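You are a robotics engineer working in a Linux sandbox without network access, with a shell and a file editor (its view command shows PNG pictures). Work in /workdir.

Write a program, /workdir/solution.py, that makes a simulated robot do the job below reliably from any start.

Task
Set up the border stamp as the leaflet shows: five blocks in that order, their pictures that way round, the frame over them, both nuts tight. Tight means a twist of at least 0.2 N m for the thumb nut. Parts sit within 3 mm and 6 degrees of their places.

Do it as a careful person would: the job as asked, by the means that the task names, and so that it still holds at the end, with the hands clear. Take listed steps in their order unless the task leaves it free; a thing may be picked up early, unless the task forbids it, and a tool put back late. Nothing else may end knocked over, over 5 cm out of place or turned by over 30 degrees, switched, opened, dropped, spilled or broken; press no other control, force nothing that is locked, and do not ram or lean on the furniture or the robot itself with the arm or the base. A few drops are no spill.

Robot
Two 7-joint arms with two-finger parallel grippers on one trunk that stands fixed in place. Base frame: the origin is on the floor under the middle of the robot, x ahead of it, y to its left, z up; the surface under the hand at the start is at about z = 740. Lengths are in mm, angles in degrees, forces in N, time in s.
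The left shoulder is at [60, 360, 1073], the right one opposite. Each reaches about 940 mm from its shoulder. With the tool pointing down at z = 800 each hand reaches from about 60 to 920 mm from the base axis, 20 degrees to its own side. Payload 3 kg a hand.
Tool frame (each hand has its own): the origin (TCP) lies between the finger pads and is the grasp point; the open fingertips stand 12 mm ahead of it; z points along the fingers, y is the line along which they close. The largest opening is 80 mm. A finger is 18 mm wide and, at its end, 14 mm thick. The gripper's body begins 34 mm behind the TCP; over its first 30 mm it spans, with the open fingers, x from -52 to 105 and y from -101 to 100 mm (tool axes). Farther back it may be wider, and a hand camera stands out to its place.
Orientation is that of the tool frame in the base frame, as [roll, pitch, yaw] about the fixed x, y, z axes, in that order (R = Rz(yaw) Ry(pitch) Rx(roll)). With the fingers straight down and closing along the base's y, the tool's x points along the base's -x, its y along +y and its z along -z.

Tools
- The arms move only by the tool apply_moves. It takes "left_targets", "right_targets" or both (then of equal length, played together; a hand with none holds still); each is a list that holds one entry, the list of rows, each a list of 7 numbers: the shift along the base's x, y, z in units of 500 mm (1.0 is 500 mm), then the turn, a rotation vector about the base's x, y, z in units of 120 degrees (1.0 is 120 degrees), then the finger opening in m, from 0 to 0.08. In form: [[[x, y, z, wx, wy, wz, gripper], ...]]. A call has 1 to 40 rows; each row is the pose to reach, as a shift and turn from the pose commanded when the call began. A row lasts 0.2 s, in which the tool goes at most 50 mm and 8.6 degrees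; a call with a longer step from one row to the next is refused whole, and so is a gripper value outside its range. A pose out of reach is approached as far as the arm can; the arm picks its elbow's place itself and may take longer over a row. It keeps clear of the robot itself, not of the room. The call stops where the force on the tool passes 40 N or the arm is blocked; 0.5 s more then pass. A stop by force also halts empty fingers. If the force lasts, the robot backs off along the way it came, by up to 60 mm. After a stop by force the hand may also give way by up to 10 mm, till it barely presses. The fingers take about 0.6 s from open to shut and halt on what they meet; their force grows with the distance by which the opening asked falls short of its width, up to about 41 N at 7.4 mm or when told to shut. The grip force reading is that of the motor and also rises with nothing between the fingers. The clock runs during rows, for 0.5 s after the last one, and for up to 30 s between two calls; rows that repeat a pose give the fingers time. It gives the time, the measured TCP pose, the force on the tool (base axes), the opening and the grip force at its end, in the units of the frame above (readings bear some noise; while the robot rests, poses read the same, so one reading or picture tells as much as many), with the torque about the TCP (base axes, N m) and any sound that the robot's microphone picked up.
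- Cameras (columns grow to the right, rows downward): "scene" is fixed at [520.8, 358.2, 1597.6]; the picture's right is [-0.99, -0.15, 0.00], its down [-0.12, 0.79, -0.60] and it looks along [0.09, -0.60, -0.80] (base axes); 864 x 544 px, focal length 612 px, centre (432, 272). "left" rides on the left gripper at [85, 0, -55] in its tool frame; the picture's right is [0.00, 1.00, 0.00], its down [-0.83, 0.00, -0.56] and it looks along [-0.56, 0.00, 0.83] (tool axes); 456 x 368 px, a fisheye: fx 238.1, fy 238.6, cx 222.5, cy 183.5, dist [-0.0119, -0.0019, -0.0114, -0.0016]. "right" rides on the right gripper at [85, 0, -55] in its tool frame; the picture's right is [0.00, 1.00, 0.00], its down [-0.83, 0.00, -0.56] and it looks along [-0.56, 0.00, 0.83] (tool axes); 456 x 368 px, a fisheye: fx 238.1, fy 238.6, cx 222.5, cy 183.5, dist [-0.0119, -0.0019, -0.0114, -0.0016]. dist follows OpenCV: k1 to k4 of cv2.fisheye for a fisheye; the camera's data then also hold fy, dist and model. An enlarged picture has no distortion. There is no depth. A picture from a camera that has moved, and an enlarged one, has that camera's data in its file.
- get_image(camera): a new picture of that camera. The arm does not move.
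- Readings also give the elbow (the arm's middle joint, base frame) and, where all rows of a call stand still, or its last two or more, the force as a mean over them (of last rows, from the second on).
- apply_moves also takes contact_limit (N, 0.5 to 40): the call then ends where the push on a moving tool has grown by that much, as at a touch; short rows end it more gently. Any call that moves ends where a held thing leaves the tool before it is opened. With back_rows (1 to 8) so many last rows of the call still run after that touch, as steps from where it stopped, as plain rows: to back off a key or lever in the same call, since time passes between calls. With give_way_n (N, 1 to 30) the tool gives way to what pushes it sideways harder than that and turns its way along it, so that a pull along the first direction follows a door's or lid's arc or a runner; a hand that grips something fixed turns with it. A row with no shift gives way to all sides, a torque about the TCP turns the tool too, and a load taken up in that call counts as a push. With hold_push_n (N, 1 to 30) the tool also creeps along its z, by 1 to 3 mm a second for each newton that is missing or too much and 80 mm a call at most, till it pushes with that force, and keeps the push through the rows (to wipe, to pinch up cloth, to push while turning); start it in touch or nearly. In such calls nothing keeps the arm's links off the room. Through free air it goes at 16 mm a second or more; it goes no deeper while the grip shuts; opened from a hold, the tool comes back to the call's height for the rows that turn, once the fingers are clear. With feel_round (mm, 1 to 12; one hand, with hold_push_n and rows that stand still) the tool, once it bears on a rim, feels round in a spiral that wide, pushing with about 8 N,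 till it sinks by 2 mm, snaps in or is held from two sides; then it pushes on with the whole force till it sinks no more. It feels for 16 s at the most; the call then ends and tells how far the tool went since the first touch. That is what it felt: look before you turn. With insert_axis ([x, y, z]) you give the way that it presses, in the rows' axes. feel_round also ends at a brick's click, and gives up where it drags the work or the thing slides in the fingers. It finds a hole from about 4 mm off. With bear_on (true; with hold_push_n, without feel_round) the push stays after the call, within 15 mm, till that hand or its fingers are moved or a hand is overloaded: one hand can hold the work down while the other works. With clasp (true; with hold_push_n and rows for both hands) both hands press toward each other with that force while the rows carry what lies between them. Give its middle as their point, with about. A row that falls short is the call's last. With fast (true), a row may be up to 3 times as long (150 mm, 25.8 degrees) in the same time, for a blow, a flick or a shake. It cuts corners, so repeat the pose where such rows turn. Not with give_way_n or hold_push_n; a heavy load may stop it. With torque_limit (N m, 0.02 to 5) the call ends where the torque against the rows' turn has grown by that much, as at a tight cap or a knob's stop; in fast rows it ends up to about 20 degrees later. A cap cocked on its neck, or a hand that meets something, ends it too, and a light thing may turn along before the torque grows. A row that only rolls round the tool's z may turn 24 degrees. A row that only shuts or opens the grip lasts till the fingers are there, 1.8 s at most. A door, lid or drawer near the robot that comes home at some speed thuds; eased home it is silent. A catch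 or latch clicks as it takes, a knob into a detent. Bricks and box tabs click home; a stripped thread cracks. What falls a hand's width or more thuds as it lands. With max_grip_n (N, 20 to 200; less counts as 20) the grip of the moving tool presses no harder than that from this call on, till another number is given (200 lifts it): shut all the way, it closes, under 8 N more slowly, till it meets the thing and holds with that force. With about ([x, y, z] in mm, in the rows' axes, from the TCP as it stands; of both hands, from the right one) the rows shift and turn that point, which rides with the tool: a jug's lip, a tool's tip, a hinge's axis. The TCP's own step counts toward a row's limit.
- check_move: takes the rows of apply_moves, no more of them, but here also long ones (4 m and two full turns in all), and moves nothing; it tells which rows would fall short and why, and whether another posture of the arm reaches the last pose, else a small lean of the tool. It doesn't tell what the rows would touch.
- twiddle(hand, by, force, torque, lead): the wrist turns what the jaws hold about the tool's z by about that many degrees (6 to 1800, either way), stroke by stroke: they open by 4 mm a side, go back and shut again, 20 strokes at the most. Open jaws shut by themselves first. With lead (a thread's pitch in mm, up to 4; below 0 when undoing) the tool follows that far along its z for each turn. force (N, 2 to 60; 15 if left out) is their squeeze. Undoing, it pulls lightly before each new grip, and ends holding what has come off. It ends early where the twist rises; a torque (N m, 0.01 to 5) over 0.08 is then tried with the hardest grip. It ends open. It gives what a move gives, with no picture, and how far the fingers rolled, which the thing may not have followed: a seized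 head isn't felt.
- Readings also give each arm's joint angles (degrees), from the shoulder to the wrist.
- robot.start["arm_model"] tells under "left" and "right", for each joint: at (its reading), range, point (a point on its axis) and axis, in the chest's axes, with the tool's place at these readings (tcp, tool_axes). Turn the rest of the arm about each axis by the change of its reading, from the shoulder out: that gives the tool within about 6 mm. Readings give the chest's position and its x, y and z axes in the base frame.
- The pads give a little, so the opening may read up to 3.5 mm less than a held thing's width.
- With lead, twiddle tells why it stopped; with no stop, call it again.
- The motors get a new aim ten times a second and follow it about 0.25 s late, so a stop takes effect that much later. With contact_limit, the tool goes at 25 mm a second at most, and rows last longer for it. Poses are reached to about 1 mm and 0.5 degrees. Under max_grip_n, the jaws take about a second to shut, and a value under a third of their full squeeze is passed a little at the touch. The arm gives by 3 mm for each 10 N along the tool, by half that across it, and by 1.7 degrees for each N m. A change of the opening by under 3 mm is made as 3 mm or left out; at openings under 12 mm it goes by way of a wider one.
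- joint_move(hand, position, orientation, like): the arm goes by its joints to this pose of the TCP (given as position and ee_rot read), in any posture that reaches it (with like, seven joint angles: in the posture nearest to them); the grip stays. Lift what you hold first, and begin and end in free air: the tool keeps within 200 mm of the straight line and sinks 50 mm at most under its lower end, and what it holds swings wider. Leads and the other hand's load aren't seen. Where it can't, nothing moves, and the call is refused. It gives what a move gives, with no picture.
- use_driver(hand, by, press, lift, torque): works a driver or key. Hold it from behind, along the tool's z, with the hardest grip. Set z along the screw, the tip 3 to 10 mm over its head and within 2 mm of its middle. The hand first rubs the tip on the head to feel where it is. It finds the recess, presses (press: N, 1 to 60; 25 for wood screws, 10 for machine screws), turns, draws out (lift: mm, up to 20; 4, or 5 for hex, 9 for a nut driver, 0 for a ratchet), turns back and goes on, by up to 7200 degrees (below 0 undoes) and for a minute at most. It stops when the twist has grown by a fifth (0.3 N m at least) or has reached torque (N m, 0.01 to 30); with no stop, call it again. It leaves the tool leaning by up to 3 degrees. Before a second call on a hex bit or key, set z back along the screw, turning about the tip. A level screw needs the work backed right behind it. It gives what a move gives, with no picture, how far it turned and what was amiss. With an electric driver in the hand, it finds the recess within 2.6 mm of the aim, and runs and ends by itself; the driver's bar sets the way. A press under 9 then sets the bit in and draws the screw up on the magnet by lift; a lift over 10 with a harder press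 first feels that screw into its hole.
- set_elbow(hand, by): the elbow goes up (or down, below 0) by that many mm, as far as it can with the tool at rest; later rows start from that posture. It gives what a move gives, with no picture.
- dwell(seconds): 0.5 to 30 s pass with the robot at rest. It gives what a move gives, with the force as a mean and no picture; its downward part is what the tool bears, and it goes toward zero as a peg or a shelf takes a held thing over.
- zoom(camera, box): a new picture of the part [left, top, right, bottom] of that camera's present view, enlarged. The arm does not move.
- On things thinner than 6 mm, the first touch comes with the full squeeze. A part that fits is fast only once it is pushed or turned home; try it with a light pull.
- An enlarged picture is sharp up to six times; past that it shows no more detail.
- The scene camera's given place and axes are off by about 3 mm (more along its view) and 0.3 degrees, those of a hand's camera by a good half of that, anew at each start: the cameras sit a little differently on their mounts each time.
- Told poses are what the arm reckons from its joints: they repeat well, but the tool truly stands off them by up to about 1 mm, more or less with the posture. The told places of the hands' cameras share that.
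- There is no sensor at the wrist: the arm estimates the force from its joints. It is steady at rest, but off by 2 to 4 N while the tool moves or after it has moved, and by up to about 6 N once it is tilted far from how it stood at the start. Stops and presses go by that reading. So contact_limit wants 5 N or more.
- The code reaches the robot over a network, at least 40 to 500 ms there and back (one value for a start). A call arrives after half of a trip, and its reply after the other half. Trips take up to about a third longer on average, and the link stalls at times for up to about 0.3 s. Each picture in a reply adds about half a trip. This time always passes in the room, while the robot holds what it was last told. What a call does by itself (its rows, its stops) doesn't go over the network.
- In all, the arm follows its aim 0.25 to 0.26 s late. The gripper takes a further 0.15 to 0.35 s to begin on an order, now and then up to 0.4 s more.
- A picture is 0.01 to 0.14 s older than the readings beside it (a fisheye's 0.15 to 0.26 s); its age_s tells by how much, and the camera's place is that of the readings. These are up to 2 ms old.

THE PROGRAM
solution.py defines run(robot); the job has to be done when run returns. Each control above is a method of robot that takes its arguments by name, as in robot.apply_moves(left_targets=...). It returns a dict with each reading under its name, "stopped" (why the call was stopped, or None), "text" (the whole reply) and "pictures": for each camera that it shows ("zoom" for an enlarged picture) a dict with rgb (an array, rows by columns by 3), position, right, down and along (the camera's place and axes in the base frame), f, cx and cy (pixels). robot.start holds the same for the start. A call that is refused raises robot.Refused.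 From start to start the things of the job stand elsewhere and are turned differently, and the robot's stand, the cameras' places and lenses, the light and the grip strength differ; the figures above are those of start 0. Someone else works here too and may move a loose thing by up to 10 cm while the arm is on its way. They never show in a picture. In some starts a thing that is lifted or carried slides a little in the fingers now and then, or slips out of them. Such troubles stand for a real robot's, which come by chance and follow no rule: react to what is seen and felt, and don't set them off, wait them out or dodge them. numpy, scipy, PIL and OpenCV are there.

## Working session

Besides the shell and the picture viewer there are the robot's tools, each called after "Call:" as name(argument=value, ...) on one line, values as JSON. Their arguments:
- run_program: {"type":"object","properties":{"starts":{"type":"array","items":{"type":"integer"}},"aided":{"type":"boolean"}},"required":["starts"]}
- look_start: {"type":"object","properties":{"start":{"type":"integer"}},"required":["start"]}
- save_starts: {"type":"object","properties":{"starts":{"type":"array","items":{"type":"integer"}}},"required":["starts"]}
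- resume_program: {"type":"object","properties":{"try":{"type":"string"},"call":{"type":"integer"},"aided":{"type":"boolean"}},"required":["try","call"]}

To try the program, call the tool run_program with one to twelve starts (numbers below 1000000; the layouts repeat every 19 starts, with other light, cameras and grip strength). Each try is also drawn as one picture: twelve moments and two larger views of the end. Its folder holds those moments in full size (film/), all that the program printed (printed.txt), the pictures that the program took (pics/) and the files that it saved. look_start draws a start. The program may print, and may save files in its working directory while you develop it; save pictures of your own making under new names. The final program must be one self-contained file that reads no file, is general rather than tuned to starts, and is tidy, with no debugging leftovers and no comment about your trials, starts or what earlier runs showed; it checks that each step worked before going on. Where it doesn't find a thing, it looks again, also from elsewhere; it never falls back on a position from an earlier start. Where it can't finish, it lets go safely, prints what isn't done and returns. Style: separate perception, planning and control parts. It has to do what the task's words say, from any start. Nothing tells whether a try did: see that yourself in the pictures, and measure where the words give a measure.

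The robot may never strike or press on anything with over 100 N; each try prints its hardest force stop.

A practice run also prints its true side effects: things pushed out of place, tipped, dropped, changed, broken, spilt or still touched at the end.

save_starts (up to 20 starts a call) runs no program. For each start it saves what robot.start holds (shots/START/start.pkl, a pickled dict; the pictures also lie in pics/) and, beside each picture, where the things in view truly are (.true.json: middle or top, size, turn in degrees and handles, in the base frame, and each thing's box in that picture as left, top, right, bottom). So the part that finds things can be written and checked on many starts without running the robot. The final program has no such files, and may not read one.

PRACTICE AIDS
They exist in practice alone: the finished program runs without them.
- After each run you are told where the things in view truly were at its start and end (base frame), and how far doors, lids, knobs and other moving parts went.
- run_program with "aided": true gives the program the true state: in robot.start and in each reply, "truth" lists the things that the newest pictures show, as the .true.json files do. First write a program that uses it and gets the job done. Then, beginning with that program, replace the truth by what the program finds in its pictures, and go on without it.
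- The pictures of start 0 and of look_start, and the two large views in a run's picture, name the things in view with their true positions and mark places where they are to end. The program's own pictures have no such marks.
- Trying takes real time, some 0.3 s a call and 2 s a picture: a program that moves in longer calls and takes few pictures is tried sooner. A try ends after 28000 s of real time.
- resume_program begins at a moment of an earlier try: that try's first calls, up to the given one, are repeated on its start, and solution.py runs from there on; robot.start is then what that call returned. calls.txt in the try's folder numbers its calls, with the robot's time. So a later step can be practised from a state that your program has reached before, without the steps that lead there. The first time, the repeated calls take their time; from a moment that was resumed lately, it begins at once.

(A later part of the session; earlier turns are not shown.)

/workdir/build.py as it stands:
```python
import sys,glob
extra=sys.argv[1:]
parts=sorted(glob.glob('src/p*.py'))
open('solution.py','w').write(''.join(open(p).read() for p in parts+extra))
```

```bash
cd /workdir && python3 build.py && sed -n 520,925p solution.py
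```

```text
        points, normals = [np.empty((0, 3))], [np.empty((0, 3))]
        for k in (0, 1):
            middle, core = BLOCK.poses[k, :3, 3], BLOCK.halves[k] - BLOCK_ROUNDING
            other = Boxes(BLOCK.poses[1 - k], BLOCK.halves[1 - k] + 0.2)
            for along, corner in itertools.product(range(3), CORNERS):
                if corner[along] > 0:
                    continue
                tangent = np.eye(3)[along]
                start, outward = middle + corner * core, corner * (1 - tangent)
                line = line_edges(start, start + 2 * core * tangent, outward, eye, colour, 1.2)
                if ((line.normals[0] * outward >= 0).all()
                        and (unit(eye - start) * outward).max() >= np.sin(np.radians(glare))):
                    rim = line.points + BLOCK_ROUNDING * line.normals
                    free = ~other.hide(eye, rim, -np.inf)
                    points.append(rim[free])
                    normals.append(line.normals[free])
        return [Edges(np.concatenate(points), np.concatenate(normals), colour)]
    return outline


def holder_outline(empty_pockets):
    def outline(eye):
        edges = [line_edges((-70, side * 22, 0), (70, side * 22, 0), side * Y, eye,
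                            "bright" if side * eye[1] > 30 else "warm") for side in (-1, 1)]
        for pocket in empty_pockets:
            edges += rectangle_edges(POCKET_XS[pocket], POCKET_SIZE, 0, eye, "bright", hole=True)
        for x in STUD_XS:
            edges += cylinder_edges(x * X, STUD_RADIUS, STUD_HEIGHT - 1, eye, "grey")
            foot = circle_edges(x * X, STUD_RADIUS, eye, "grey", 24)
            edges.append(foot.only(unit(foot.points - x * X) @ unit((eye - x * X) * (1, 1, 0)) > 0.2))
        return edges
    return outline


def stud_outline(eye):
    """A stud, with the origin in the middle of its tip, whose far edge is lost against the frame."""
    tip = circle_edges(0 * Z, STUD_TIP_RADIUS, eye, "bright", 64)
    return (cylinder_edges(-11 * Z, STUD_RADIUS, 11, eye, None, 0.4)
            + [tip.only(unit(tip.points) @ unit(eye * (1, 1, 0)) > -0.3)])


def frame_outline(eye):
    top = FRAME_SIZE[2]
    return (rectangle_edges(0, FRAME_SIZE, top, eye, "bright", corner=5)
            + rectangle_edges(0, FRAME_WINDOW, top, eye, "bright", hole=True)
            + [circle_edges((x, 0, top), FRAME_HOLE_RADIUS, eye, "bright", 24, hole=True) for x in STUD_XS])


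def nut_brass_outline(eye):
    """The ring in a nut's top or the hole in its boss, and the boss where the wheel does not hide it."""
    rise = unit(eye - NUT_HEIGHT / 2 * Z)[2]
    edges = cylinder_edges(-0.5 * Z, BOSS_RADIUS, BOSS_HEIGHT + 1, eye, "warm", 0.5) if abs(rise) < 0.8 else []
    for height, outward in ((0.0, -Z), (BOSS_HEIGHT, Z)):
        rim = circle_edges(height * Z, BOSS_RADIUS, eye, "warm", 60)
        radial, sight = unit(rim.points - height * Z), eye - rim.points
        rim.normals = sight_normals(rim.points, np.cross(Z, radial), radial + outward, eye)
        edges.append(rim.only(((radial * sight).sum(1) > 0) != (sight @ outward > 0)))
    edges = [part.only(~NUT_WHEEL.hide(eye, part.points)) for part in edges]
    if abs(rise) > 0.25:
        edges.append(circle_edges((rise > 0) * NUT_HEIGHT * Z, NUT_RING[0], eye, "bright", 40, hole=True))
    if rise > 0.25:
        edges.append(circle_edges(NUT_HEIGHT * Z, NUT_RING[1], eye, "bright", 60))
    return edges


def nut_outline(eye):
    """The brass, the wheel's fluted rims as far as they show, and its sides."""
    angles, pitch = np.linspace(0, 360, 120, endpoint=False), 360 / NUT_FLUTES
    off_flute = wrap(angles * NUT_FLUTES) / NUT_FLUTES / (0.277 * pitch)
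    radii = NUT_RADIUS - NUT_FLUTE_DEPTH * np.maximum(1 - off_flute ** 2, 0)
    rim = radii[:, None] * np.c_[np.cos(np.radians(angles)), np.sin(np.radians(angles)), 0 * angles]
    tangents = np.roll(rim, -1, axis=0) - np.roll(rim, 1, axis=0)
    edges = nut_brass_outline(eye)
    for height, outward in ((BOSS_HEIGHT, -1), (NUT_HEIGHT, 1)):
        points = rim + height * Z
        seen = ((eye[2] - height) * outward > 0) | ((unit(rim) * unit(eye - points)).sum(1) > 0.25)
        normals = sight_normals(points, tangents, unit(rim) + 0.01 * outward * Z, eye)
        edges.append(Edges(points, normals, None).only(seen))
    if abs(unit(eye)[2]) < 0.7:
        edges += cylinder_edges(BOSS_HEIGHT * Z, NUT_RADIUS - 0.15, NUT_HEIGHT - BOSS_HEIGHT, eye, None, 0.5)
    return edges


def leaflet_outline(eye):
    half = LEAFLET_SIZE[0] / 2
    edges = [line_edges((5 - half, 0, 0), (half - 5, 0, 0), -Y, eye, "pale", 6)]
    return edges + [line_edges((side * half, 4, 0), (side * half, 110, 0), side * X, eye, "pale", 3)
                    for side in (-1, 1)]


def find_edges(view, edges, reach):
    """How far along its normal each edge point is seen (NaN where it is not seen)."""
    step = 0.7 * view.pixel_size(edges.points.mean(0))
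    count = int(max(reach / step, 3)) + 4
    offsets = np.arange(-count, count + 1) * step
    lines = edges.points[:, None] + offsets[:, None] * edges.normals[:, None]
    contrast = np.linalg.norm(np.gradient(view.sample(view.rgb, lines), axis=1), axis=2)[:, 3:-3]
    fall = np.ones_like(contrast)
    if edges.cue:
        cue = view.sample(view.cue(edges.cue), lines)
        fall = np.clip(cue[:, :-6] - cue[:, 6:], 0, 1)
    offsets = offsets[3:-3]
    best = (contrast * fall * np.exp(-0.7 * (offsets / offsets[-1]) ** 2))[:, 1:-1].argmax(1) + 1
    rows = np.arange(len(best))
    before, peak, after = (contrast[rows, best + k] for k in (-1, 0, 1))
    fine = np.clip((after - before) / np.maximum(2 * (2 * peak - before - after), 1e-6), -1, 1)
    return np.where((fall[rows, best] > 0.3) & (peak > 1.0), offsets[best] + fine * step, np.nan)


def fit_outline(views, outline, pose, reaches, place_spread=20.0, tilt_spread=20.0, spin_spread=None):
    """Refines a pose until the outline lies on the edges in the pictures.

    The spreads tell how far the fit may stray from the given pose where the edges say little:
    by a shift, by a tilt and by a spin about the vertical, which is like the tilt if not given.
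    """
    first, support = pose, 0.0
    lever = np.radians(1.0)
    spreads = [place_spread] * 3 + [tilt_spread] * 2 + [spin_spread or tilt_spread]
    stiffness = np.diag(np.array(spreads, float) ** -2)
    for reach in reaches:
        slopes, gaps, pixels = [], [], []
        for view in views:
            for edges in outline(carry(invert(pose), view.eye)):
                edges = edges.at(pose)
                edges = edges.only(view.shows(edges.points))
                if len(edges.points):
                    gaps.append(find_edges(view, edges, reach))
                    slopes.append(np.c_[edges.normals, lever * np.cross(edges.points - pose[:3, 3], edges.normals)])
                    pixels.append(np.full(len(edges.points), view.pixel_size(edges.points.mean(0))))
        if not gaps:
            return Fit(pose, 0.0)
        slopes, gaps, pixels = (np.concatenate(parts) for parts in (slopes, gaps, pixels))
        found, gaps = np.isfinite(gaps), np.nan_to_num(gaps)
        strayed = np.r_[pose[:3, 3] - first[:3, 3], rotation_vector(pose[:3, :3] @ first[:3, :3].T)]
        change = np.zeros(6)
        for scale in (1.0, 0.5, 0.25, 0.15, 0.15):
            misfit = (gaps - slopes @ change) / np.maximum(scale * reach, 0.6 * pixels)
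            weights = found / (1 + misfit ** 2) / (2 * pixels + 0.2 * reach) ** 2
            change = np.linalg.solve((slopes.T * weights) @ slopes + stiffness,
                                     (slopes.T * weights) @ gaps - stiffness @ strayed)
        support = float(np.mean(found & (np.abs(gaps - slopes @ change) < 0.25 + pixels)))
        pose = shift(*change[:3]) @ turned_in_place(pose, turn(unit(change[3:]), np.linalg.norm(change[3:])))
    return Fit(pose, support if found.sum() >= 25 else 0.0)


def fit_in_fingers(view, outline, tool, expected, pitches, turn_spread):
    """Fits a part that is held between the pads, where it may have slid and pitched."""
    def fit_from(pose, reaches):
        return fit_outline([view], outline, pose, reaches, 3.0, turn_spread)

    def merit(fit):
        distance, angle = pose_gap(fit.pose, expected)
        return fit.support - 0.003 * distance - 0.018 * angle

    fit = fit_from(expected, (3, 2, 1, 0.5, 0.5))
    if fit.support > 0.92:
        return fit
    across = unit(np.cross(Y, carry(invert(tool), view.eye)))
    starts = [tool @ shift(*offset * across) @ turn(Y, pitch) @ invert(tool) @ expected
              for offset in range(-12, 13, 4) for pitch in pitches]
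    slid = max((fit_from(start, (3, 2, 1, 0.5)) for start in starts), key=merit)
    slid = fit_from(slid.pose, (1, 0.5, 0.5))
    return slid if merit(slid) > merit(fit) + 0.02 else fit


def locate_frame(views):
    """The frame's pose, on its rests, on the table or on the holder; None if it is not seen."""
    best = None
    for height in TABLE_Z + np.array(FRAME_LEVELS):
        guess = spot_frame(views, height)
        if guess is not None:
            fit = fit_outline(views, frame_outline, guess, (9, 6, 4, 3, 2, 1, 0.5, 0.5))
            best = fit if fit.support > (0.7 if best is None else best.support) else best
            if fit.support > 0.9:
                break
    return best


def camera_offset(views, fits, known=None):
    """Where the camera truly sits, in its own axes, and the holder's place; None if the views disagree.

    A camera that is off its told place sees the holder shifted, and the shift turns with it.
    """
    slopes = [np.c_[np.eye(3), -view.axes] / 0.5 for view in views]
    values = [fit.pose[:3, 3] / 0.5 for fit in fits]
    spreads = np.array([100.0, 100.0, 0.2, 3.0, 3.0, 3.0] if known is None else [0.3] * 3 + [3.0] * 3)
    expected = np.r_[fits[0].pose[:2, 3] if known is None else known[:2], HOLDER_Z, 0.0, 0.0, 0.0]
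    solution = np.linalg.lstsq(np.vstack(slopes + [np.diag(1 / spreads)]),
                               np.concatenate(values + [expected / spreads]), rcond=None)[0]
    misfit = np.abs(np.vstack(slopes) @ solution - np.concatenate(values)).max() * 0.5
    return (solution[3:], solution[:3]) if misfit < 2.0 else None


def spread_directions(count):
    heights = 1 - 2 * (np.arange(count) + 0.5) / count
    angles = np.arange(count) * np.pi * (3 - np.sqrt(5))
    return np.c_[np.sqrt(1 - heights ** 2)[:, None] * np.c_[np.cos(angles), np.sin(angles)], heights]


BLOCK_TURNS = np.array([(swing(Z, axis) @ turn(Z, spin))[:3, :3]
                        for axis in spread_directions(260) for spin in range(0, 180, 12)])


def block_blob(view, colour, near):
    """The patch of this colour that best fits a block near a place, or None."""
    size = view.pixel_size(near)
    mask = ndimage.binary_opening(view.cue(colour) > 0, iterations=max(1, int(0.6 / size)))
    patches = blobs(ndimage.binary_closing(mask, iterations=max(1, int(1.0 / size))), 200 / size ** 2)
    return min(patches, key=lambda patch: np.linalg.norm(middle_of(patch) - view.project(near)), default=None)


def block_guesses(view, blob, near, count):
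    """Poses whose convex silhouette is most like the patch's, all well apart."""
    border = cv2.convexHull(np.argwhere(blob)[:, ::-1].astype(np.float32))[:, 0]
    frame = swing(Z, view.rays(middle_of(blob)))[:3, :3]
    rays, distance = view.rays(border) @ frame, np.linalg.norm(near - view.eye)
    angles = np.linspace(0, 2 * np.pi, 32, endpoint=False)
    sides = np.c_[np.cos(angles), np.sin(angles)]
    seen = (distance * rays[:, :2] / rays[:, 2:] @ sides.T).max(0) - BLOCK_ROUNDING
    core = Boxes(BLOCK.poses, BLOCK.halves - BLOCK_ROUNDING).corners().reshape(-1, 3) - BLOCK_MIDDLE
    corners = core @ BLOCK_TURNS.swapaxes(1, 2) @ frame
    widths = (corners[..., :2] / (1 + corners[..., 2:] / distance) @ sides.T).max(1)
    shifts = (seen - widths) @ sides / 16
    scales = np.clip(seen.mean() / widths.mean(1), 0.9, 1.12)
    misfit = np.abs(seen - shifts @ sides.T - scales[:, None] * widths).mean(1)
    guesses = []
    while len(guesses) < count:
        k = misfit.argmin()
        middle = view.eye + frame @ np.r_[shifts[k], distance] / scales[k]
        guesses.append(pose_of(BLOCK_TURNS[k], middle - BLOCK_TURNS[k] @ BLOCK_MIDDLE))
        alike = (BLOCK_TURNS[:, :, 2] @ BLOCK_TURNS[k, :, 2] > 0.93) & (
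            np.abs(BLOCK_TURNS[:, :, 0] @ BLOCK_TURNS[k, :, 0]) > 0.9)
        misfit[alike] = np.inf
    return guesses


def block_mismatch(view, colour, pose):
    """The area in mm2 over which a picture disagrees with the block at this pose."""
    middle = carry(pose, BLOCK_MIDDLE)
    steps = np.arange(-30, 30, 0.6)
    grid = plane_grid(pose_of(swing(Z, middle - view.eye)[:3, :3], middle), steps, steps)
    points = grid.reshape(-1, 3)
    coloured = view.sample(view.cue(colour), grid).ravel() > 0
    wrong = Boxes(BLOCK.poses, BLOCK.halves - 0.2).at(pose).hide(view.eye, points, -np.inf) != coloured
    if carry(invert(pose), view.eye)[2] > BLOCK_TOP:
        relief, core = (Boxes.spanning((-half, half, -half, half, BLOCK_TOP, BLOCK_TOP + 1.4)).at(pose)
                        .hide(view.eye, points, -np.inf) for half in (8.5, 2.0))
        wrong = np.where(core, coloured, wrong & ~relief)
    return float((wrong & view.shows(points)).sum() * 0.36)


def locate_block(views, colour, near):
    """The block's pose in any attitude, up to a half turn about its axis; None if it is not seen."""
    best, least = None, np.inf
    for view in views:
        blob = block_blob(view, colour, near)
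        for guess in block_guesses(view, blob, near, 8) if blob is not None else ():
            fit = fit_outline(views, block_outline(colour), guess, (4, 3, 2, 1, 0.5))
            cost = np.mean([block_mismatch(seen, colour, fit.pose) for seen in views])
            cost += 100 * (1 - fit.support)
            if cost < least:
                best, least = fit, cost
    return best if least < 130 and best.support > 0.6 else None


def brass_rings(view, near):
    """Ellipses of bright rings round dark holes that have the size of a nut's, nearest first."""
    width = 2 * NUT_RING[1] / view.pixel_size(near)
    rings = []
    for level in np.geomspace(30, 235, 14):
        mask = (view.rgb[..., 0] > level).astype(np.uint8)
        contours, links = cv2.findContours(mask, cv2.RETR_CCOMP, cv2.CHAIN_APPROX_NONE)
        for hole, (*_, parent) in zip(contours, links[0] if contours else ()):
            if parent < 0 or len(hole) < 12:
                continue
            outer, inner = cv2.fitEllipse(contours[parent]), cv2.fitEllipse(hole)
            filled = cv2.contourArea(contours[parent]) / max(np.pi / 4 * np.prod(outer[1]), 1e-6)
            if (0.7 < outer[1][1] / width < 1.5 and 0.55 < inner[1][1] / outer[1][1] < 0.85
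                    and np.hypot(*np.subtract(outer[0], inner[0])) < 0.08 * width and abs(filled - 1) < 0.04):
                rings.append((np.array(outer[0]), (np.array(outer[1]) + inner[1]) / 2, outer[2]))
    return sorted(rings, key=lambda ring: np.linalg.norm(ring[0] - view.project(near)))


def nut_guesses(view, ring):
    """The two poses of a nut whose ring would look like this ellipse."""
    centre, (narrow, wide), angle = ring
    along = wide / 2 * np.array([-np.sin(np.radians(angle)), np.cos(np.radians(angle))])
    ray, ends = view.rays(centre), view.rays([centre - along, centre + along])
    face = view.eye + ray * sum(NUT_RING) / np.linalg.norm(ends[1] - ends[0])
    lean = np.degrees(np.arccos(narrow / wide))
    return [shift(*face) @ turn(unit(ends[1] - ends[0]), side * lean) @ swing(Z, -ray) @ shift(z=-NUT_HEIGHT)
            for side in (-1, 1)]


def boss_guesses(view, near):
    """Poses of a nut, in all attitudes, whose boss would be the patch of brass nearest to a place."""
    size = view.pixel_size(near)
    mask = ndimage.binary_opening(view.cue("warm") > 2, iterations=max(1, int(0.4 / size)))
    patches = [patch for patch in blobs(mask, 20 / size ** 2) if patch.sum() * size ** 2 < 260]
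    for patch in sorted(patches, key=lambda patch: np.linalg.norm(middle_of(patch) - view.project(near)))[:1]:
        boss, ray = view.on_level(middle_of(patch), near[2]), view.rays(middle_of(patch))
        yield from (shift(*boss) @ swing(Z, axis) @ shift(z=-BOSS_HEIGHT / 2)
                    for axis in spread_directions(60) if axis @ ray > -0.4)


def wheel_covers_ground(view, pose):
    """Whether the picture shows something other than the ground where a nut's wheel would be."""
    angles = np.linspace(0, 2 * np.pi, 24, endpoint=False)
    inside = carry(pose, np.c_[10 * np.cos(angles), 10 * np.sin(angles), np.full(24, 9.0)])
    return np.mean(view.sample(view.cue("ground"), inside[None]) < 0.5) > 0.6


def refine_nut(views, pose, place_spread=20.0, tilt_spread=20.0):
    """Fits the brass first, and then the whole outline at each turn of the flutes."""
    spreads = place_spread, tilt_spread, 20.0
    pose = fit_outline(views, nut_brass_outline, pose, (3, 2, 1, 0.5), *spreads).pose
    return max((fit_outline(views, nut_outline, pose @ turn(Z, spin), (1.5, 1, 0.7, 0.5, 0.4), *spreads)
                for spin in np.arange(4) * 90 / NUT_FLUTES), key=lambda fit: fit.support)


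def locate_nut(views, near):
    """The nut's pose in any attitude; None if it is not seen."""
    fits = [refine_nut(views, guess) for view in views
            for ring in brass_rings(view, near)[:1] for guess in nut_guesses(view, ring)]
    if not any(fit.support > 0.8 for fit in fits):
        rough = [fit_outline(views, nut_outline, guess, (4, 3, 2, 1)) for guess in boss_guesses(views[-1], near)
                 if wheel_covers_ground(views[-1], guess)]
        fits += [refine_nut(views, fit.pose) for fit in sorted(rough, key=lambda fit: -fit.support)[:4]]
    return max((fit for fit in fits if fit.support > 0.6 and wheel_covers_ground(views[-1], fit.pose)),
               key=lambda fit: fit.support, default=None)


# ======================================================================================
# Perception: the leaflet and the blocks' pictures
# ======================================================================================

MOTIF_STEPS = np.linspace(-0.5, 0.5, 48) * BLOCK_WIDTH
MOTIF_INNER = (slice(4, -4),) * 2


def face_colour(patch):
    """The colour of a block's face round its picture."""
    rim = np.maximum(*np.abs(np.meshgrid(MOTIF_STEPS, MOTIF_STEPS)))
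    return np.median(patch[(rim > 7.0) & (rim < 8.8)], axis=0)


def motif_of(patch):
    """From 0 on a face's colour to 1 on its dark picture."""
    face = face_colour(patch)
    tint = face - face.mean()
    return np.clip(1 - patch @ tint / max(face @ tint, 1e-6), 0, 1).astype(np.float32)


def colour_name(rgb):
    def distance(name):
        hue, saturation, _ = COLOURS[name]
        return np.hypot(*(chroma(rgb) - saturation * np.array([np.cos(np.radians(hue)), np.sin(np.radians(hue))])))
    return min(COLOURS, key=distance)


def read_row(view, leaflet):
    """The top view's five (colour, picture) from left to right; None if it can't be read."""
    step = 0.25
    xs, ys = (np.arange(-reach, reach, step) + middle for reach, middle in zip((75, 45), LEAFLET_TOP_VIEW))
    grid = plane_grid(leaflet, xs, ys)
    sheet = view.sample(view.rgb, grid)
    sheet /= np.median(sheet[view.covers(grid)], axis=0)
    ink = ((sheet.min(2) < 0.42) | (np.ptp(sheet, axis=2) > 0.2)) & view.covers(grid)
    for blob in blobs(ndimage.binary_opening(ndimage.binary_closing(ink, iterations=2), iterations=4), 500 / step ** 2):
        (column, row), sides, angle = cv2.minAreaRect(np.argwhere(blob)[:, ::-1].astype(np.float32))
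        if not (5.2 < max(sides) / min(sides) < 6.5 and blob.sum() > 0.88 * np.prod(sides)):
            continue
        scale = max(sides) * step / (FRAME_WINDOW[0] + 0.8)
        window = leaflet @ shift(xs[0] + column * step, ys[0] + row * step) @ turn(Z, wrap(4 * angle) / 4)
        grey = view.sample(view.rgb, plane_grid(window, scale * POCKET_XS, scale * np.array([-16, 16])))
        faces = [view.sample(view.rgb, plane_grid(window, scale * (x + MOTIF_STEPS), scale * MOTIF_STEPS))
                 * grey.mean() / grey.mean((0, 1)) for x in POCKET_XS]
        row = [(colour_name(face_colour(face)), motif_of(face)) for face in faces]
        if len(dict(row)) == len(row):
            return row
    return None


def likeness(motif, seen):
    return float(cv2.matchTemplate(motif * np.pad(np.ones((42, 42), np.float32), 3), seen[MOTIF_INNER],
                                   cv2.TM_CCOEFF_NORMED).max())


def lopsidedness(motif):
    """How much a half turn changes a picture."""
    return likeness(motif, motif) - likeness(motif[::-1, ::-1], motif)


def way_round(view, pose, motif):
    """Above zero if the block's picture lies as the motif does, below zero if it is reversed, zero if unclear."""
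    eye = carry(invert(pose), view.eye) - BLOCK_TOP * Z
    grid = plane_grid(pose @ shift(z=BLOCK_TOP + BLOCK_RELIEF), MOTIF_STEPS, MOTIF_STEPS)
    if unit(eye)[2] < 0.55 or not view.shows(grid[8:-7:8, 8:-7:8].reshape(-1, 3)).all():
        return 0.0
    seen = motif_of(view.sample(view.rgb, grid))
    wall = BLOCK_RELIEF * eye[1::-1] / eye[2] * len(MOTIF_STEPS) / BLOCK_WIDTH
    upright, reverse = (likeness(np.max([ndimage.shift(picture, wall * part, order=1) for part in (0, 0.5, 1)], axis=0),
                                 seen) for picture in (motif, motif[::-1, ::-1]))
    return upright - reverse if max(upright, reverse) > 0.7 else 0.0
```

```bash
cd /workdir && cat src/p4_scene.py src/p5_arm.py
```

```text
# ======================================================================================
# Perception: what is known of each thing
# ======================================================================================

HALF_TURNS = [np.eye(4), turn(Z, 180)]


class Part:
    """A loose thing. `pose` is how it is thought to lie; `seat` is its place in the holder's frame.

    Over its seat, it meets the first guiding edge at the height `entry` and is lined up at `standoff`.
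    """

    reversible = True   # whether it may be seated either way round
    level_within = 5.0  # a smaller slope of its x axis is taken to be an error of sight

    def __init__(self, name, seat=None):
        self.name, self.seat = name, seat
        self.pose = self.hint = None  # the hint is where to look for it first
        self.sure = False             # whether it has been seen closely since it last moved
        self.oriented = self.reversible
        self.seated = False
        self.threaded = False         # whether it is screwed on, so that it must not be lifted

    @property
    def place(self):
        return carry(self.pose, self.middle)

    def boxes(self):
        return self.shape.at(self.pose)

    def seats(self, holder):
        return [holder @ self.seat @ symmetry for symmetry in self.symmetries]

    def turned_like(self, pose, other):
        """Of the poses in which it looks just as in `pose`, the one nearest to the other."""
        symmetries = self.symmetries if self.oriented else HALF_TURNS
        return min((pose @ symmetry for symmetry in symmetries), key=lambda alike: pose_gap(alike, other)[1])

    def settled(self, pose):
        """The pose that it falls into when it is let go on the table."""
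        ups = [attitude[2, :3] for attitude in self.attitudes]
        up = max(ups, key=lambda up: up @ pose[2, :3])
        turned = turned_about(pose, swing(pose[:3, :3] @ up, Z), self.middle)
        return shift(z=TABLE_Z - self.shape.at(turned).lowest()) @ turned

    def expect(self, pose):
        self.pose, self.hint, self.sure = pose, carry(pose, self.middle), False

    def note(self, pose, views):
        """Takes in a pose that was fitted to these views."""
        if tilt_of(pose) < 5.0 and abs(angle_between(pose[:3, 0], Z) - 90) < self.level_within:
            pose = turned_about(pose, swing(pose[:3, 2], Z), self.middle)
        self.expect(shift(z=max(TABLE_Z - self.shape.at(pose).lowest(), 0.0)) @ pose)
        self.sure = True

    def wants_another_look(self, views):
        return not views[-1].covers(self.boxes().corners()).all()

    def in_hand_field(self, pose, tool):
        """The middle and the width of a picture that shows how it lies in the fingers."""
        return carry(pose, self.middle), 0.85 * self.field

    def is_ready_to_seat(self):
        return self.oriented

    def is_in_seat(self, holder):
        seat = self.shape.at(self.turned_like(holder @ self.seat, self.pose))
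        return self.oriented and np.linalg.norm(seat.corners() - self.boxes().corners(), axis=2).max() < 4.5


class Block(Part):
    shape, middle, width, field = BLOCK, BLOCK_MIDDLE, BLOCK_WIDTH, 100.0
    entry, standoff = POCKET_DEPTH, POCKET_DEPTH + 12
    attitudes = [np.eye(4), turn(Y, 92), turn(Y, -92), turn(X, 98), turn(X, -98)]

    def __init__(self, colour, motif=None, pocket=None):
        self.reversible = motif is None or lopsidedness(motif) < 0.035
        super().__init__(f"{colour} block",
                         None if pocket is None else shift(POCKET_XS[pocket], 0, -POCKET_DEPTH))
        self.colour, self.motif, self.pocket = colour, motif, pocket
        self.symmetries = HALF_TURNS if self.reversible else HALF_TURNS[:1]

    def spot(self, views):
        return [found for view in views for found in spot_blocks(view, self.colour, TABLE_Z + 24)]

    def locate(self, views, near):
        return locate_block(views, self.colour, near)

    def refine(self, views, pose, spread):
        whole, matt = (fit_outline(views, block_outline(self.colour, glare), pose, (3, 2, 1, 0.5, 0.5),
                                   spread, 2 * spread) for glare in (0, 30))
        return matt if matt.support > whole.support + 0.12 else whole

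    def fit_held(self, view, tool, expected):
        across = max(np.r_[expected[:3, :3].T, -expected[:3, :3].T], key=lambda axis: axis @ tool[:3, 1])
        squared = turned_about(expected, swing(across, tool[:3, 1]), self.middle)
        return fit_in_fingers(view, block_outline(self.colour, glare=35), tool, squared, range(-30, 31, 6), 0.3)

    def note(self, pose, views):
        if not self.reversible:
            score = max((way_round(view, pose, self.motif) for view in views), key=abs)
            if abs(score) > 0.35 * lopsidedness(self.motif):
                pose, self.oriented = pose @ turn(Z, 0 if score > 0 else 180), True
        super().note(pose, views)

    def is_ready_to_seat(self):
        return self.oriented and tilt_of(self.pose) < 1

    def wants_another_look(self, views):
        stands_plainly = tilt_of(self.pose) < 1 and self.pose[2, 3] < TABLE_Z + 20
        return (super().wants_another_look(views) or (not self.oriented and tilt_of(self.pose) < 45)
                or (len(views) < 2 and not stands_plainly))


class Nut(Part):
    shape, middle, width, field = NUT, NUT_HEIGHT / 2 * Z, 25.6, 80.0
    entry, standoff = STUD_PLAIN_END, STUD_PLAIN_END + 25
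    symmetries = [turn(Z, angle) for angle in np.arange(NUT_FLUTES) * 360 / NUT_FLUTES]
    attitudes = [np.eye(4), *(turn(Y, 90) @ symmetry for symmetry in symmetries), turn(X, 180)]

    def __init__(self):
        super().__init__("nut", shift(z=STUD_HEIGHT - STUD_PLAIN_END))
        self.run_down = self.tight = False

    def turned_like(self, pose, other):
        return pose_of((swing(other[:3, 2], pose[:3, 2]) @ other)[:3, :3], pose[:3, 3])

    def spot(self, views):
        return [found for view in views for found in spot_nuts(view, TABLE_Z + 18)]

    def locate(self, views, near):
        return locate_nut(views, near)

    def refine(self, views, pose, spread):
        return refine_nut(views, pose, spread, min(2 * spread, 3.0))

    def fit_held(self, view, tool, expected):
        fit = refine_nut([view], expected, 3.0, 3.0)
        afresh = locate_nut([view], carry(expected, self.middle)) if fit.support < 0.85 else None
        return fit if afresh is None or afresh.support < fit.support + 0.04 else afresh

    def wants_another_look(self, views):
        return super().wants_another_look(views) or len(views) < 2

    def gap_to_frame(self):
        return self.pose[2, 3] - HOLDER_Z - FRAME_SEAT_Z - FRAME_SIZE[2]

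    def is_in_seat(self, holder):
        offset = carry(invert(holder @ self.seat), self.pose[:3, 3])
        return np.hypot(*offset[:2]) < 8.0 and -10.0 < offset[2] < 2.5 and tilt_of(self.pose) < 12


class Frame(Part):
    shape, middle, width, field = FRAME, FRAME_SIZE[2] / 2 * Z, FRAME_SIZE[1], 300.0
    entry = BLOCK_TOP + BLOCK_RELIEF - POCKET_DEPTH
    standoff = entry + 12
    attitudes = [np.eye(4)]
    symmetries = HALF_TURNS
    level_within = 1.0

    def __init__(self):
        super().__init__("frame", shift(z=FRAME_SEAT_Z))

    def spot(self, views):
        poses = (spot_frame(views, TABLE_Z + height) for height in FRAME_LEVELS)
        return [(1.0, pose[:3, 3]) for pose in itertools.islice((p for p in poses if p is not None), 1)]

    def locate(self, views, near):
        return locate_frame(views)

    def refine(self, views, pose, spread):
        return fit_outline(views, frame_outline, pose, (3, 2, 1, 0.5, 0.5), spread, 2 * spread)

    def fit_held(self, view, tool, expected):
        return fit_in_fingers(view, frame_outline, tool, expected, range(-15, 16, 3), 10.0)

    def wants_another_look(self, views):
        return views[-1].covers(self.boxes().corners()).mean() < 0.5

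    def in_hand_field(self, pose, tool):
        lengthwise = abs(pose[:3, 0] @ tool[:3, 0]) > 0.7
        return (pose[:3, 3] + 55 * tool[:3, 0], 130.0) if lengthwise else (pose[:3, 3], 260.0)


class Scene:
    """The holder, the leaflet and the parts, and the room that they leave."""

    GROUND_GIVE = 2.0  # the ground is modelled this much too low, as fingertips may come close to it

    def __init__(self):
        self.holder = self.leaflet = self.frame = None
        self.holder_sure = False
        self.parts, self.nuts = [], []
        self.barred = []  # tool poses at which something went wrong

    def list_parts(self, row):
        """Sets up the parts in the order of their use, and the spare blocks after them."""
        self.frame, self.nuts = Frame(), [Nut() for _ in STUD_XS]
        self.parts = [Block(colour, motif, pocket) for pocket, (colour, motif) in enumerate(row)]
        self.parts += [self.frame, *self.nuts] + [Block(colour) for colour in COLOURS if colour not in dict(row)]

    def share_out_studs(self):
        """Gives each nut the stud on its own side."""
        nuts = sorted(self.nuts, key=lambda nut: carry(invert(self.holder), nut.place)[0])
        for nut, x, side in zip(nuts, STUD_XS, ("left", "right")):
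            nut.name, nut.seat[0, 3] = f"{side} nut", x

    def twins_of(self, part):
        return [nut for nut in self.nuts if nut is not part] if part in self.nuts else []

    def blocks_in_row(self):
        return [part for part in self.parts if isinstance(part, Block) and part.seat is not None]

    def empty_pockets(self):
        taken = [block.pocket for block in self.blocks_in_row() if block.seated]
        return [pocket for pocket in range(len(POCKET_XS)) if pocket not in taken]

    def part_over_seat_of(self, part):
        """Another part that lies where this one has to go down, and is not due before it; or None."""
        way_in = part.shape.at(shift(z=10) @ self.holder @ part.seat)
        due_before = self.parts[:self.parts.index(part)]
        return next((other for other in self.parts
                     if other is not part and other.pose is not None and not other.threaded
                     and not (other.seated and other in due_before) and other.boxes().clearance(way_in) < -1), None)

    def note_holder(self, pose):
        """Takes in the holder's pose. The parts in it go with it, and after a long way all parts are in doubt."""
        pose = shift(*pose[:2, 3], HOLDER_Z) @ turn(Z, heading(pose[:3, 0]))
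        for part in self.parts:
            sure = part.sure and max(pose_gap(pose, self.holder)) < 4.0
            if part.pose is not None and (part.seated or part.threaded):
                seat = part.turned_like(pose @ part.seat, part.pose)
                part.expect(shift(z=part.pose[2, 3] - seat[2, 3]) @ seat)
            part.sure = sure
        self.holder = pose

    def has_room_for(self, part, pose):
        """Whether a part could truly lie so: neither in the table, nor in the holder, nor in its twin."""
        boxes, place = part.shape.at(pose), carry(pose, part.middle)
        return (-4 < boxes.lowest() - TABLE_Z < 100 and boxes.clearance(HOLDER_CORE.at(self.holder)) > 0
                and not any((other.sure or other.seated) and np.linalg.norm(other.place - place) < 15
                            for other in self.twins_of(part)))

    def doubt_around(self, place):
        """Takes in that something may have been shifted near a place."""
        for part in self.parts:
            if part.pose is not None and np.linalg.norm((part.place - place)[:2]) < 130:
                part.sure = False

    def note_fall(self, part):
        """Takes in that a part has fallen from where it was, and may have hit others."""
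        self.doubt_around(part.place)
        part.hint, part.pose = np.r_[part.place[:2], TABLE_Z + 20], None

    def bars(self, tool):
        return any(distance < 12 and angle < 7 for distance, angle in (pose_gap(tool, bad) for bad in self.barred))

    def fixtures(self):
        """The table, the board with the holder, the leaflet and the bounds of the work place."""
        boxes = Boxes.spanning((250, 1500, -1200, 1200, TABLE_Z - 100, TABLE_Z - self.GROUND_GIVE))
        if self.holder is None:
            return boxes + Boxes.spanning((800, 1500, -1200, 1200, TABLE_Z, TABLE_Z + 200))
        length, width, top = MAT_SIZE[0] / 2 + 3, MAT_SIZE[1] / 2 + 3, TABLE_Z + MAT_SIZE[2] - HOLDER_Z
        board = HOLDER + FRAME_RESTS + Boxes.spanning(
            (-length, length, -width, width, top - 20, top - self.GROUND_GIVE), (594, 700, -600, 600, -100, 700))
        leaflet = (LEAFLET.at(self.leaflet) if self.leaflet is not None else
                   Boxes.spanning((-500, 500, 0, 297, -60, 0)).at(self.holder @ shift(0, 120, -53) @ turn(X, 63)))
        return boxes + board.at(self.holder) + leaflet

    def _part_boxes(self, without, seated=()):
        boxes = Boxes()
        for part in self.parts:
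            if part in seated:
                boxes += part.shape.at(self.holder @ part.seat)
            elif part.pose is not None and part not in without:
                boxes += part.boxes()
        return boxes

    def obstacles(self, without=(), seated=()):
        """Everything but the parts `without`, with the parts `seated` taken to be in their seats."""
        return self.fixtures() + self._part_boxes(without, seated)

    def screens(self, without):
        """What may hide a part, or the holder if `without` names none, from a camera."""
        return self._part_boxes(without) + (HOLDER.at(self.holder) if any(without) else Boxes())


# ======================================================================================
# Planning: the arms
# ======================================================================================

DOWN = pose_of(np.diag([-1.0, 1.0, -1.0]))  # fingers down, camera on the robot's side
PARKED = {"right": shift(380, -420, 1050) @ DOWN, "left": shift(380, 450, 1060) @ DOWN}
FINGERTIP = 12.0                            # ahead of the TCP
PAD_MIDDLE = 3.0 * Z
CAMERA_MOUNT = np.array([85.0, 0.0, -55.0])
GRIPPER_BODY = Boxes.spanning(
    (-22, 22, -101, 101, -60, -34), (-29, 29, -103, 103, -112, -60), (-52, -29, -17, 17, -82, -45),
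    (79, 110, -17, 17, -82, -48), (29, 85, -8, 8, -97, -68), (-45, 45, -100, 90, -150, -108),
    (-45, 45, -45, 45, -260, -150))


def finger_boxes(opening):
    """Both fingers in the tool frame: the pad and two steps of the slanting shank."""
    spans = []
    for side in (-1, 1):
        for half, inner, outer, low, high in ((9, 0, 14, -6, FINGERTIP), (10, 7, 20, -15, -6),
                                              (11, 10, 26, -34, -15)):
            spans.append((-half, half, side * (opening / 2 + inner), side * (opening / 2 + outer),
                          low, high))
    return Boxes.spanning(*spans)


class ArmModel:
    """Kinematics of one arm, to tell which poses it reaches with its elbow up."""

    STRETCH = 714.0  # shoulder to wrist, a little short of straight
    JOINT_MARGIN = np.array([5, 5, 5, 5, 90, 33, 10.0])  # keeps the wrist from flipping, too
    LINK_RADIUS = 62.0
    BERTH = 230.0    # the wrist keeps this far from the other hand, which is parked meanwhile

    def __init__(self, start, side):
        model = start["arm_model"][side]
        chest = pose_of(np.transpose(start["chest axes"]), start["chest position"])
        self.zero = np.array(model["at"], float)
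        self.limits = np.array(model["range"], float)
        self.points = carry(chest, model["point"])
        self.axes = unit(np.array(model["axis"]) @ chest[:3, :3].T)
        self.tool = chest @ pose_of(np.transpose(model["tool_axes"]), model["tcp"])
        self.shoulder = self.points[0]
        self.other_hand = next(pose for other, pose in PARKED.items() if other != side)
        wrist = carry(invert(self.tool), self.points[5])
        self.wrist_behind, self.wrist_beside = -wrist[2], np.hypot(*wrist[:2])

    def forward(self, joints):
        """The tool's pose, and a point and the axis of each joint."""
        chain, points, axes = np.eye(4), np.empty((7, 3)), np.empty((7, 3))
        for k, angle in enumerate(joints - self.zero):
            points[k], axes[k] = carry(chain, self.points[k]), chain[:3, :3] @ self.axes[k]
            step = turn(self.axes[k], angle)
            step[:3, 3] = self.points[k] - step[:3, :3] @ self.points[k]
            chain = chain @ step
        return chain @ self.tool, points, axes

    def _first_guess(self, target):
        joints = np.array([0.0, 20.0, 0.0, 100.0, 0.0, 60.0, 0.0])
        joints[0] = heading(target[:3, 3] - self.shoulder) * np.sign(self.axes[0, 2])
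        tool, _, axes = self.forward(joints)
        aligned = swing(tool[:3, 2], target[:3, 2]) @ tool
        joints[6] = rotation_vector(target[:3, :3] @ aligned[:3, :3].T) @ target[:3, 2]
        joints[6] *= np.sign(axes[6] @ tool[:3, 2])
        return joints

    def within_stretch(self, target):
        """Whether the wrist, which sits behind and beside the tool's axis, is near enough."""
        behind = carry(target, (0, 0, -self.wrist_behind)) - self.shoulder
        along = behind @ target[:3, 2]
        across = np.sqrt(behind @ behind - along ** 2) - self.wrist_beside
        return np.hypot(along, across) < self.STRETCH + 4

    def solve(self, target):
        """Joint angles for a pose, or None where it is not comfortably within reach."""
        wrist = target @ shift(z=-self.wrist_behind)
        if not self.within_stretch(target) or level_distance(wrist, self.other_hand) < self.BERTH:
            return None
        joints = self._first_guess(target)
        for _ in range(25):
            tool, points, axes = self.forward(joints)
            error = np.r_[(target[:3, 3] - tool[:3, 3]) / 300,
                          np.radians(rotation_vector(target[:3, :3] @ tool[:3, :3].T)),
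                          -0.05 * np.radians(joints[2])]
            if np.abs(error[:6]).max() < 2e-3:
                break
            slopes = np.vstack([np.cross(axes, tool[:3, 3] - points).T / 300, axes.T,
                                0.05 * np.eye(7)[2]])
            step = np.linalg.solve(slopes.T @ slopes + 1e-3 * np.eye(7), slopes.T @ error)
            joints = joints + np.degrees(step) / max(1.0, np.abs(step).max() / 0.5)
            joints[3] = max(joints[3], 30.0)
        else:
            return None
        middle = self.limits.mean(1)
        joints = middle + wrap(joints - middle)
        spare = np.ptp(self.limits, axis=1) / 2 - np.abs(joints - middle)
        if (spare < self.JOINT_MARGIN).any() or np.linalg.norm(points[4] - self.shoulder) > self.STRETCH:
            return None
        return joints

    def forearm_clearance(self, joints, obstacles):
        points = self.forward(joints)[1]
        return obstacles.distance(np.linspace(points[3], points[4], 6)).min() - self.LINK_RADIUS


def stance_of(pose):
    """A tool pose as place, lean (a level rotation vector) and yaw, which blend well."""
    lean = swing(-Z, pose[:3, 2])
    return np.r_[pose[:3, 3], rotation_vector(lean)[:2], heading(-lean[:3, :3].T @ pose[:3, 0])]


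def pose_from(stance):
    lean = np.r_[stance[3:5], 0.0]
    return shift(*stance[:3]) @ turn(unit(lean), np.linalg.norm(lean)) @ turn(Z, stance[5]) @ DOWN


def straight_rows(first, last, step):
    """Poses on the straight way between two that lie close together, one for each row."""
    spin = rotation_vector(last[:3, :3] @ first[:3, :3].T)
    way, angle = last[:3, 3] - first[:3, 3], np.linalg.norm(spin)
    count = int(np.ceil(max(np.linalg.norm(way) / step, angle / 6.0, 1.0)))
    return [shift(*way * part) @ turned_in_place(first, turn(unit(spin), angle * part))
            for part in np.arange(1, count + 1) / count]


def rows_between(stances, step=45.0):
    """Poses through the stances, close enough for one row each, with a pause at each corner."""
    poses = []
    for a, b in zip(stances, stances[1:]):
        change = b - a
        turning = np.linalg.norm(change[3:5]) + abs(change[5])
        if np.linalg.norm(change[:3]) + turning < 0.01:
            continue
        count = int(np.ceil(max(np.linalg.norm(change[:3]) / step, turning / 8.0)))
        poses += poses[-1:] + [pose_from(a + change * k / count) for k in range(1, count + 1)]
    return poses or [pose_from(stances[-1])]


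def plan_route(arm, pose, joints, target, shape, keep_outs):
    """Rows that take the tool, of this shape, to the target in free air; None if there are none.

    `keep_outs` holds pairs of boxes and the gap to keep from them, which may narrow near the ends.
    """
    goal_joints = arm.solve(target)
    if goal_joints is None:
        return None
    first, last = stance_of(pose), stance_of(target)
    change = (goal_joints - joints) * np.sign(arm.axes[:, 2])
    expected = change[0] + change[2] + change[6]
    last[5] = first[5] + expected + wrap(last[5] - first[5] - expected)

    def keeps_clear(rows, boxes, gap):
        at_first, at_last = (shape.at(end).clearance(boxes) - 0.5 for end in (pose, target))
        return all(shape.at(row).clearance(boxes) >= min(gap, at_first + 0.25 * level_distance(row, pose),
                                                         at_last + 0.25 * level_distance(row, target))
                   for row in rows)

    def drawn_back(stance, height, pull):
        moved = stance.copy()
        moved[2] = max(stance[2], height)
        moved[:2] -= pull * unit(stance[:2] - arm.shoulder[:2])
        return moved

    ways = [[first, last]]
    for pull, rise in itertools.product((0, 90, 180), (140, 200)):
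        height = TABLE_Z + rise
        ways.append([first, drawn_back(first, height, 0), drawn_back(first, height, pull),
                     drawn_back(last, height, pull), drawn_back(last, height, 0), last])
    for way in ways:
        rows = rows_between(way)
        if (all(pose_gap(row, pose)[0] < 60 or arm.within_stretch(row) for row in rows)
                and all(keeps_clear(rows_between(way, step=15.0), *keep_out) for keep_out in keep_outs)):
            return rows
    return None
```

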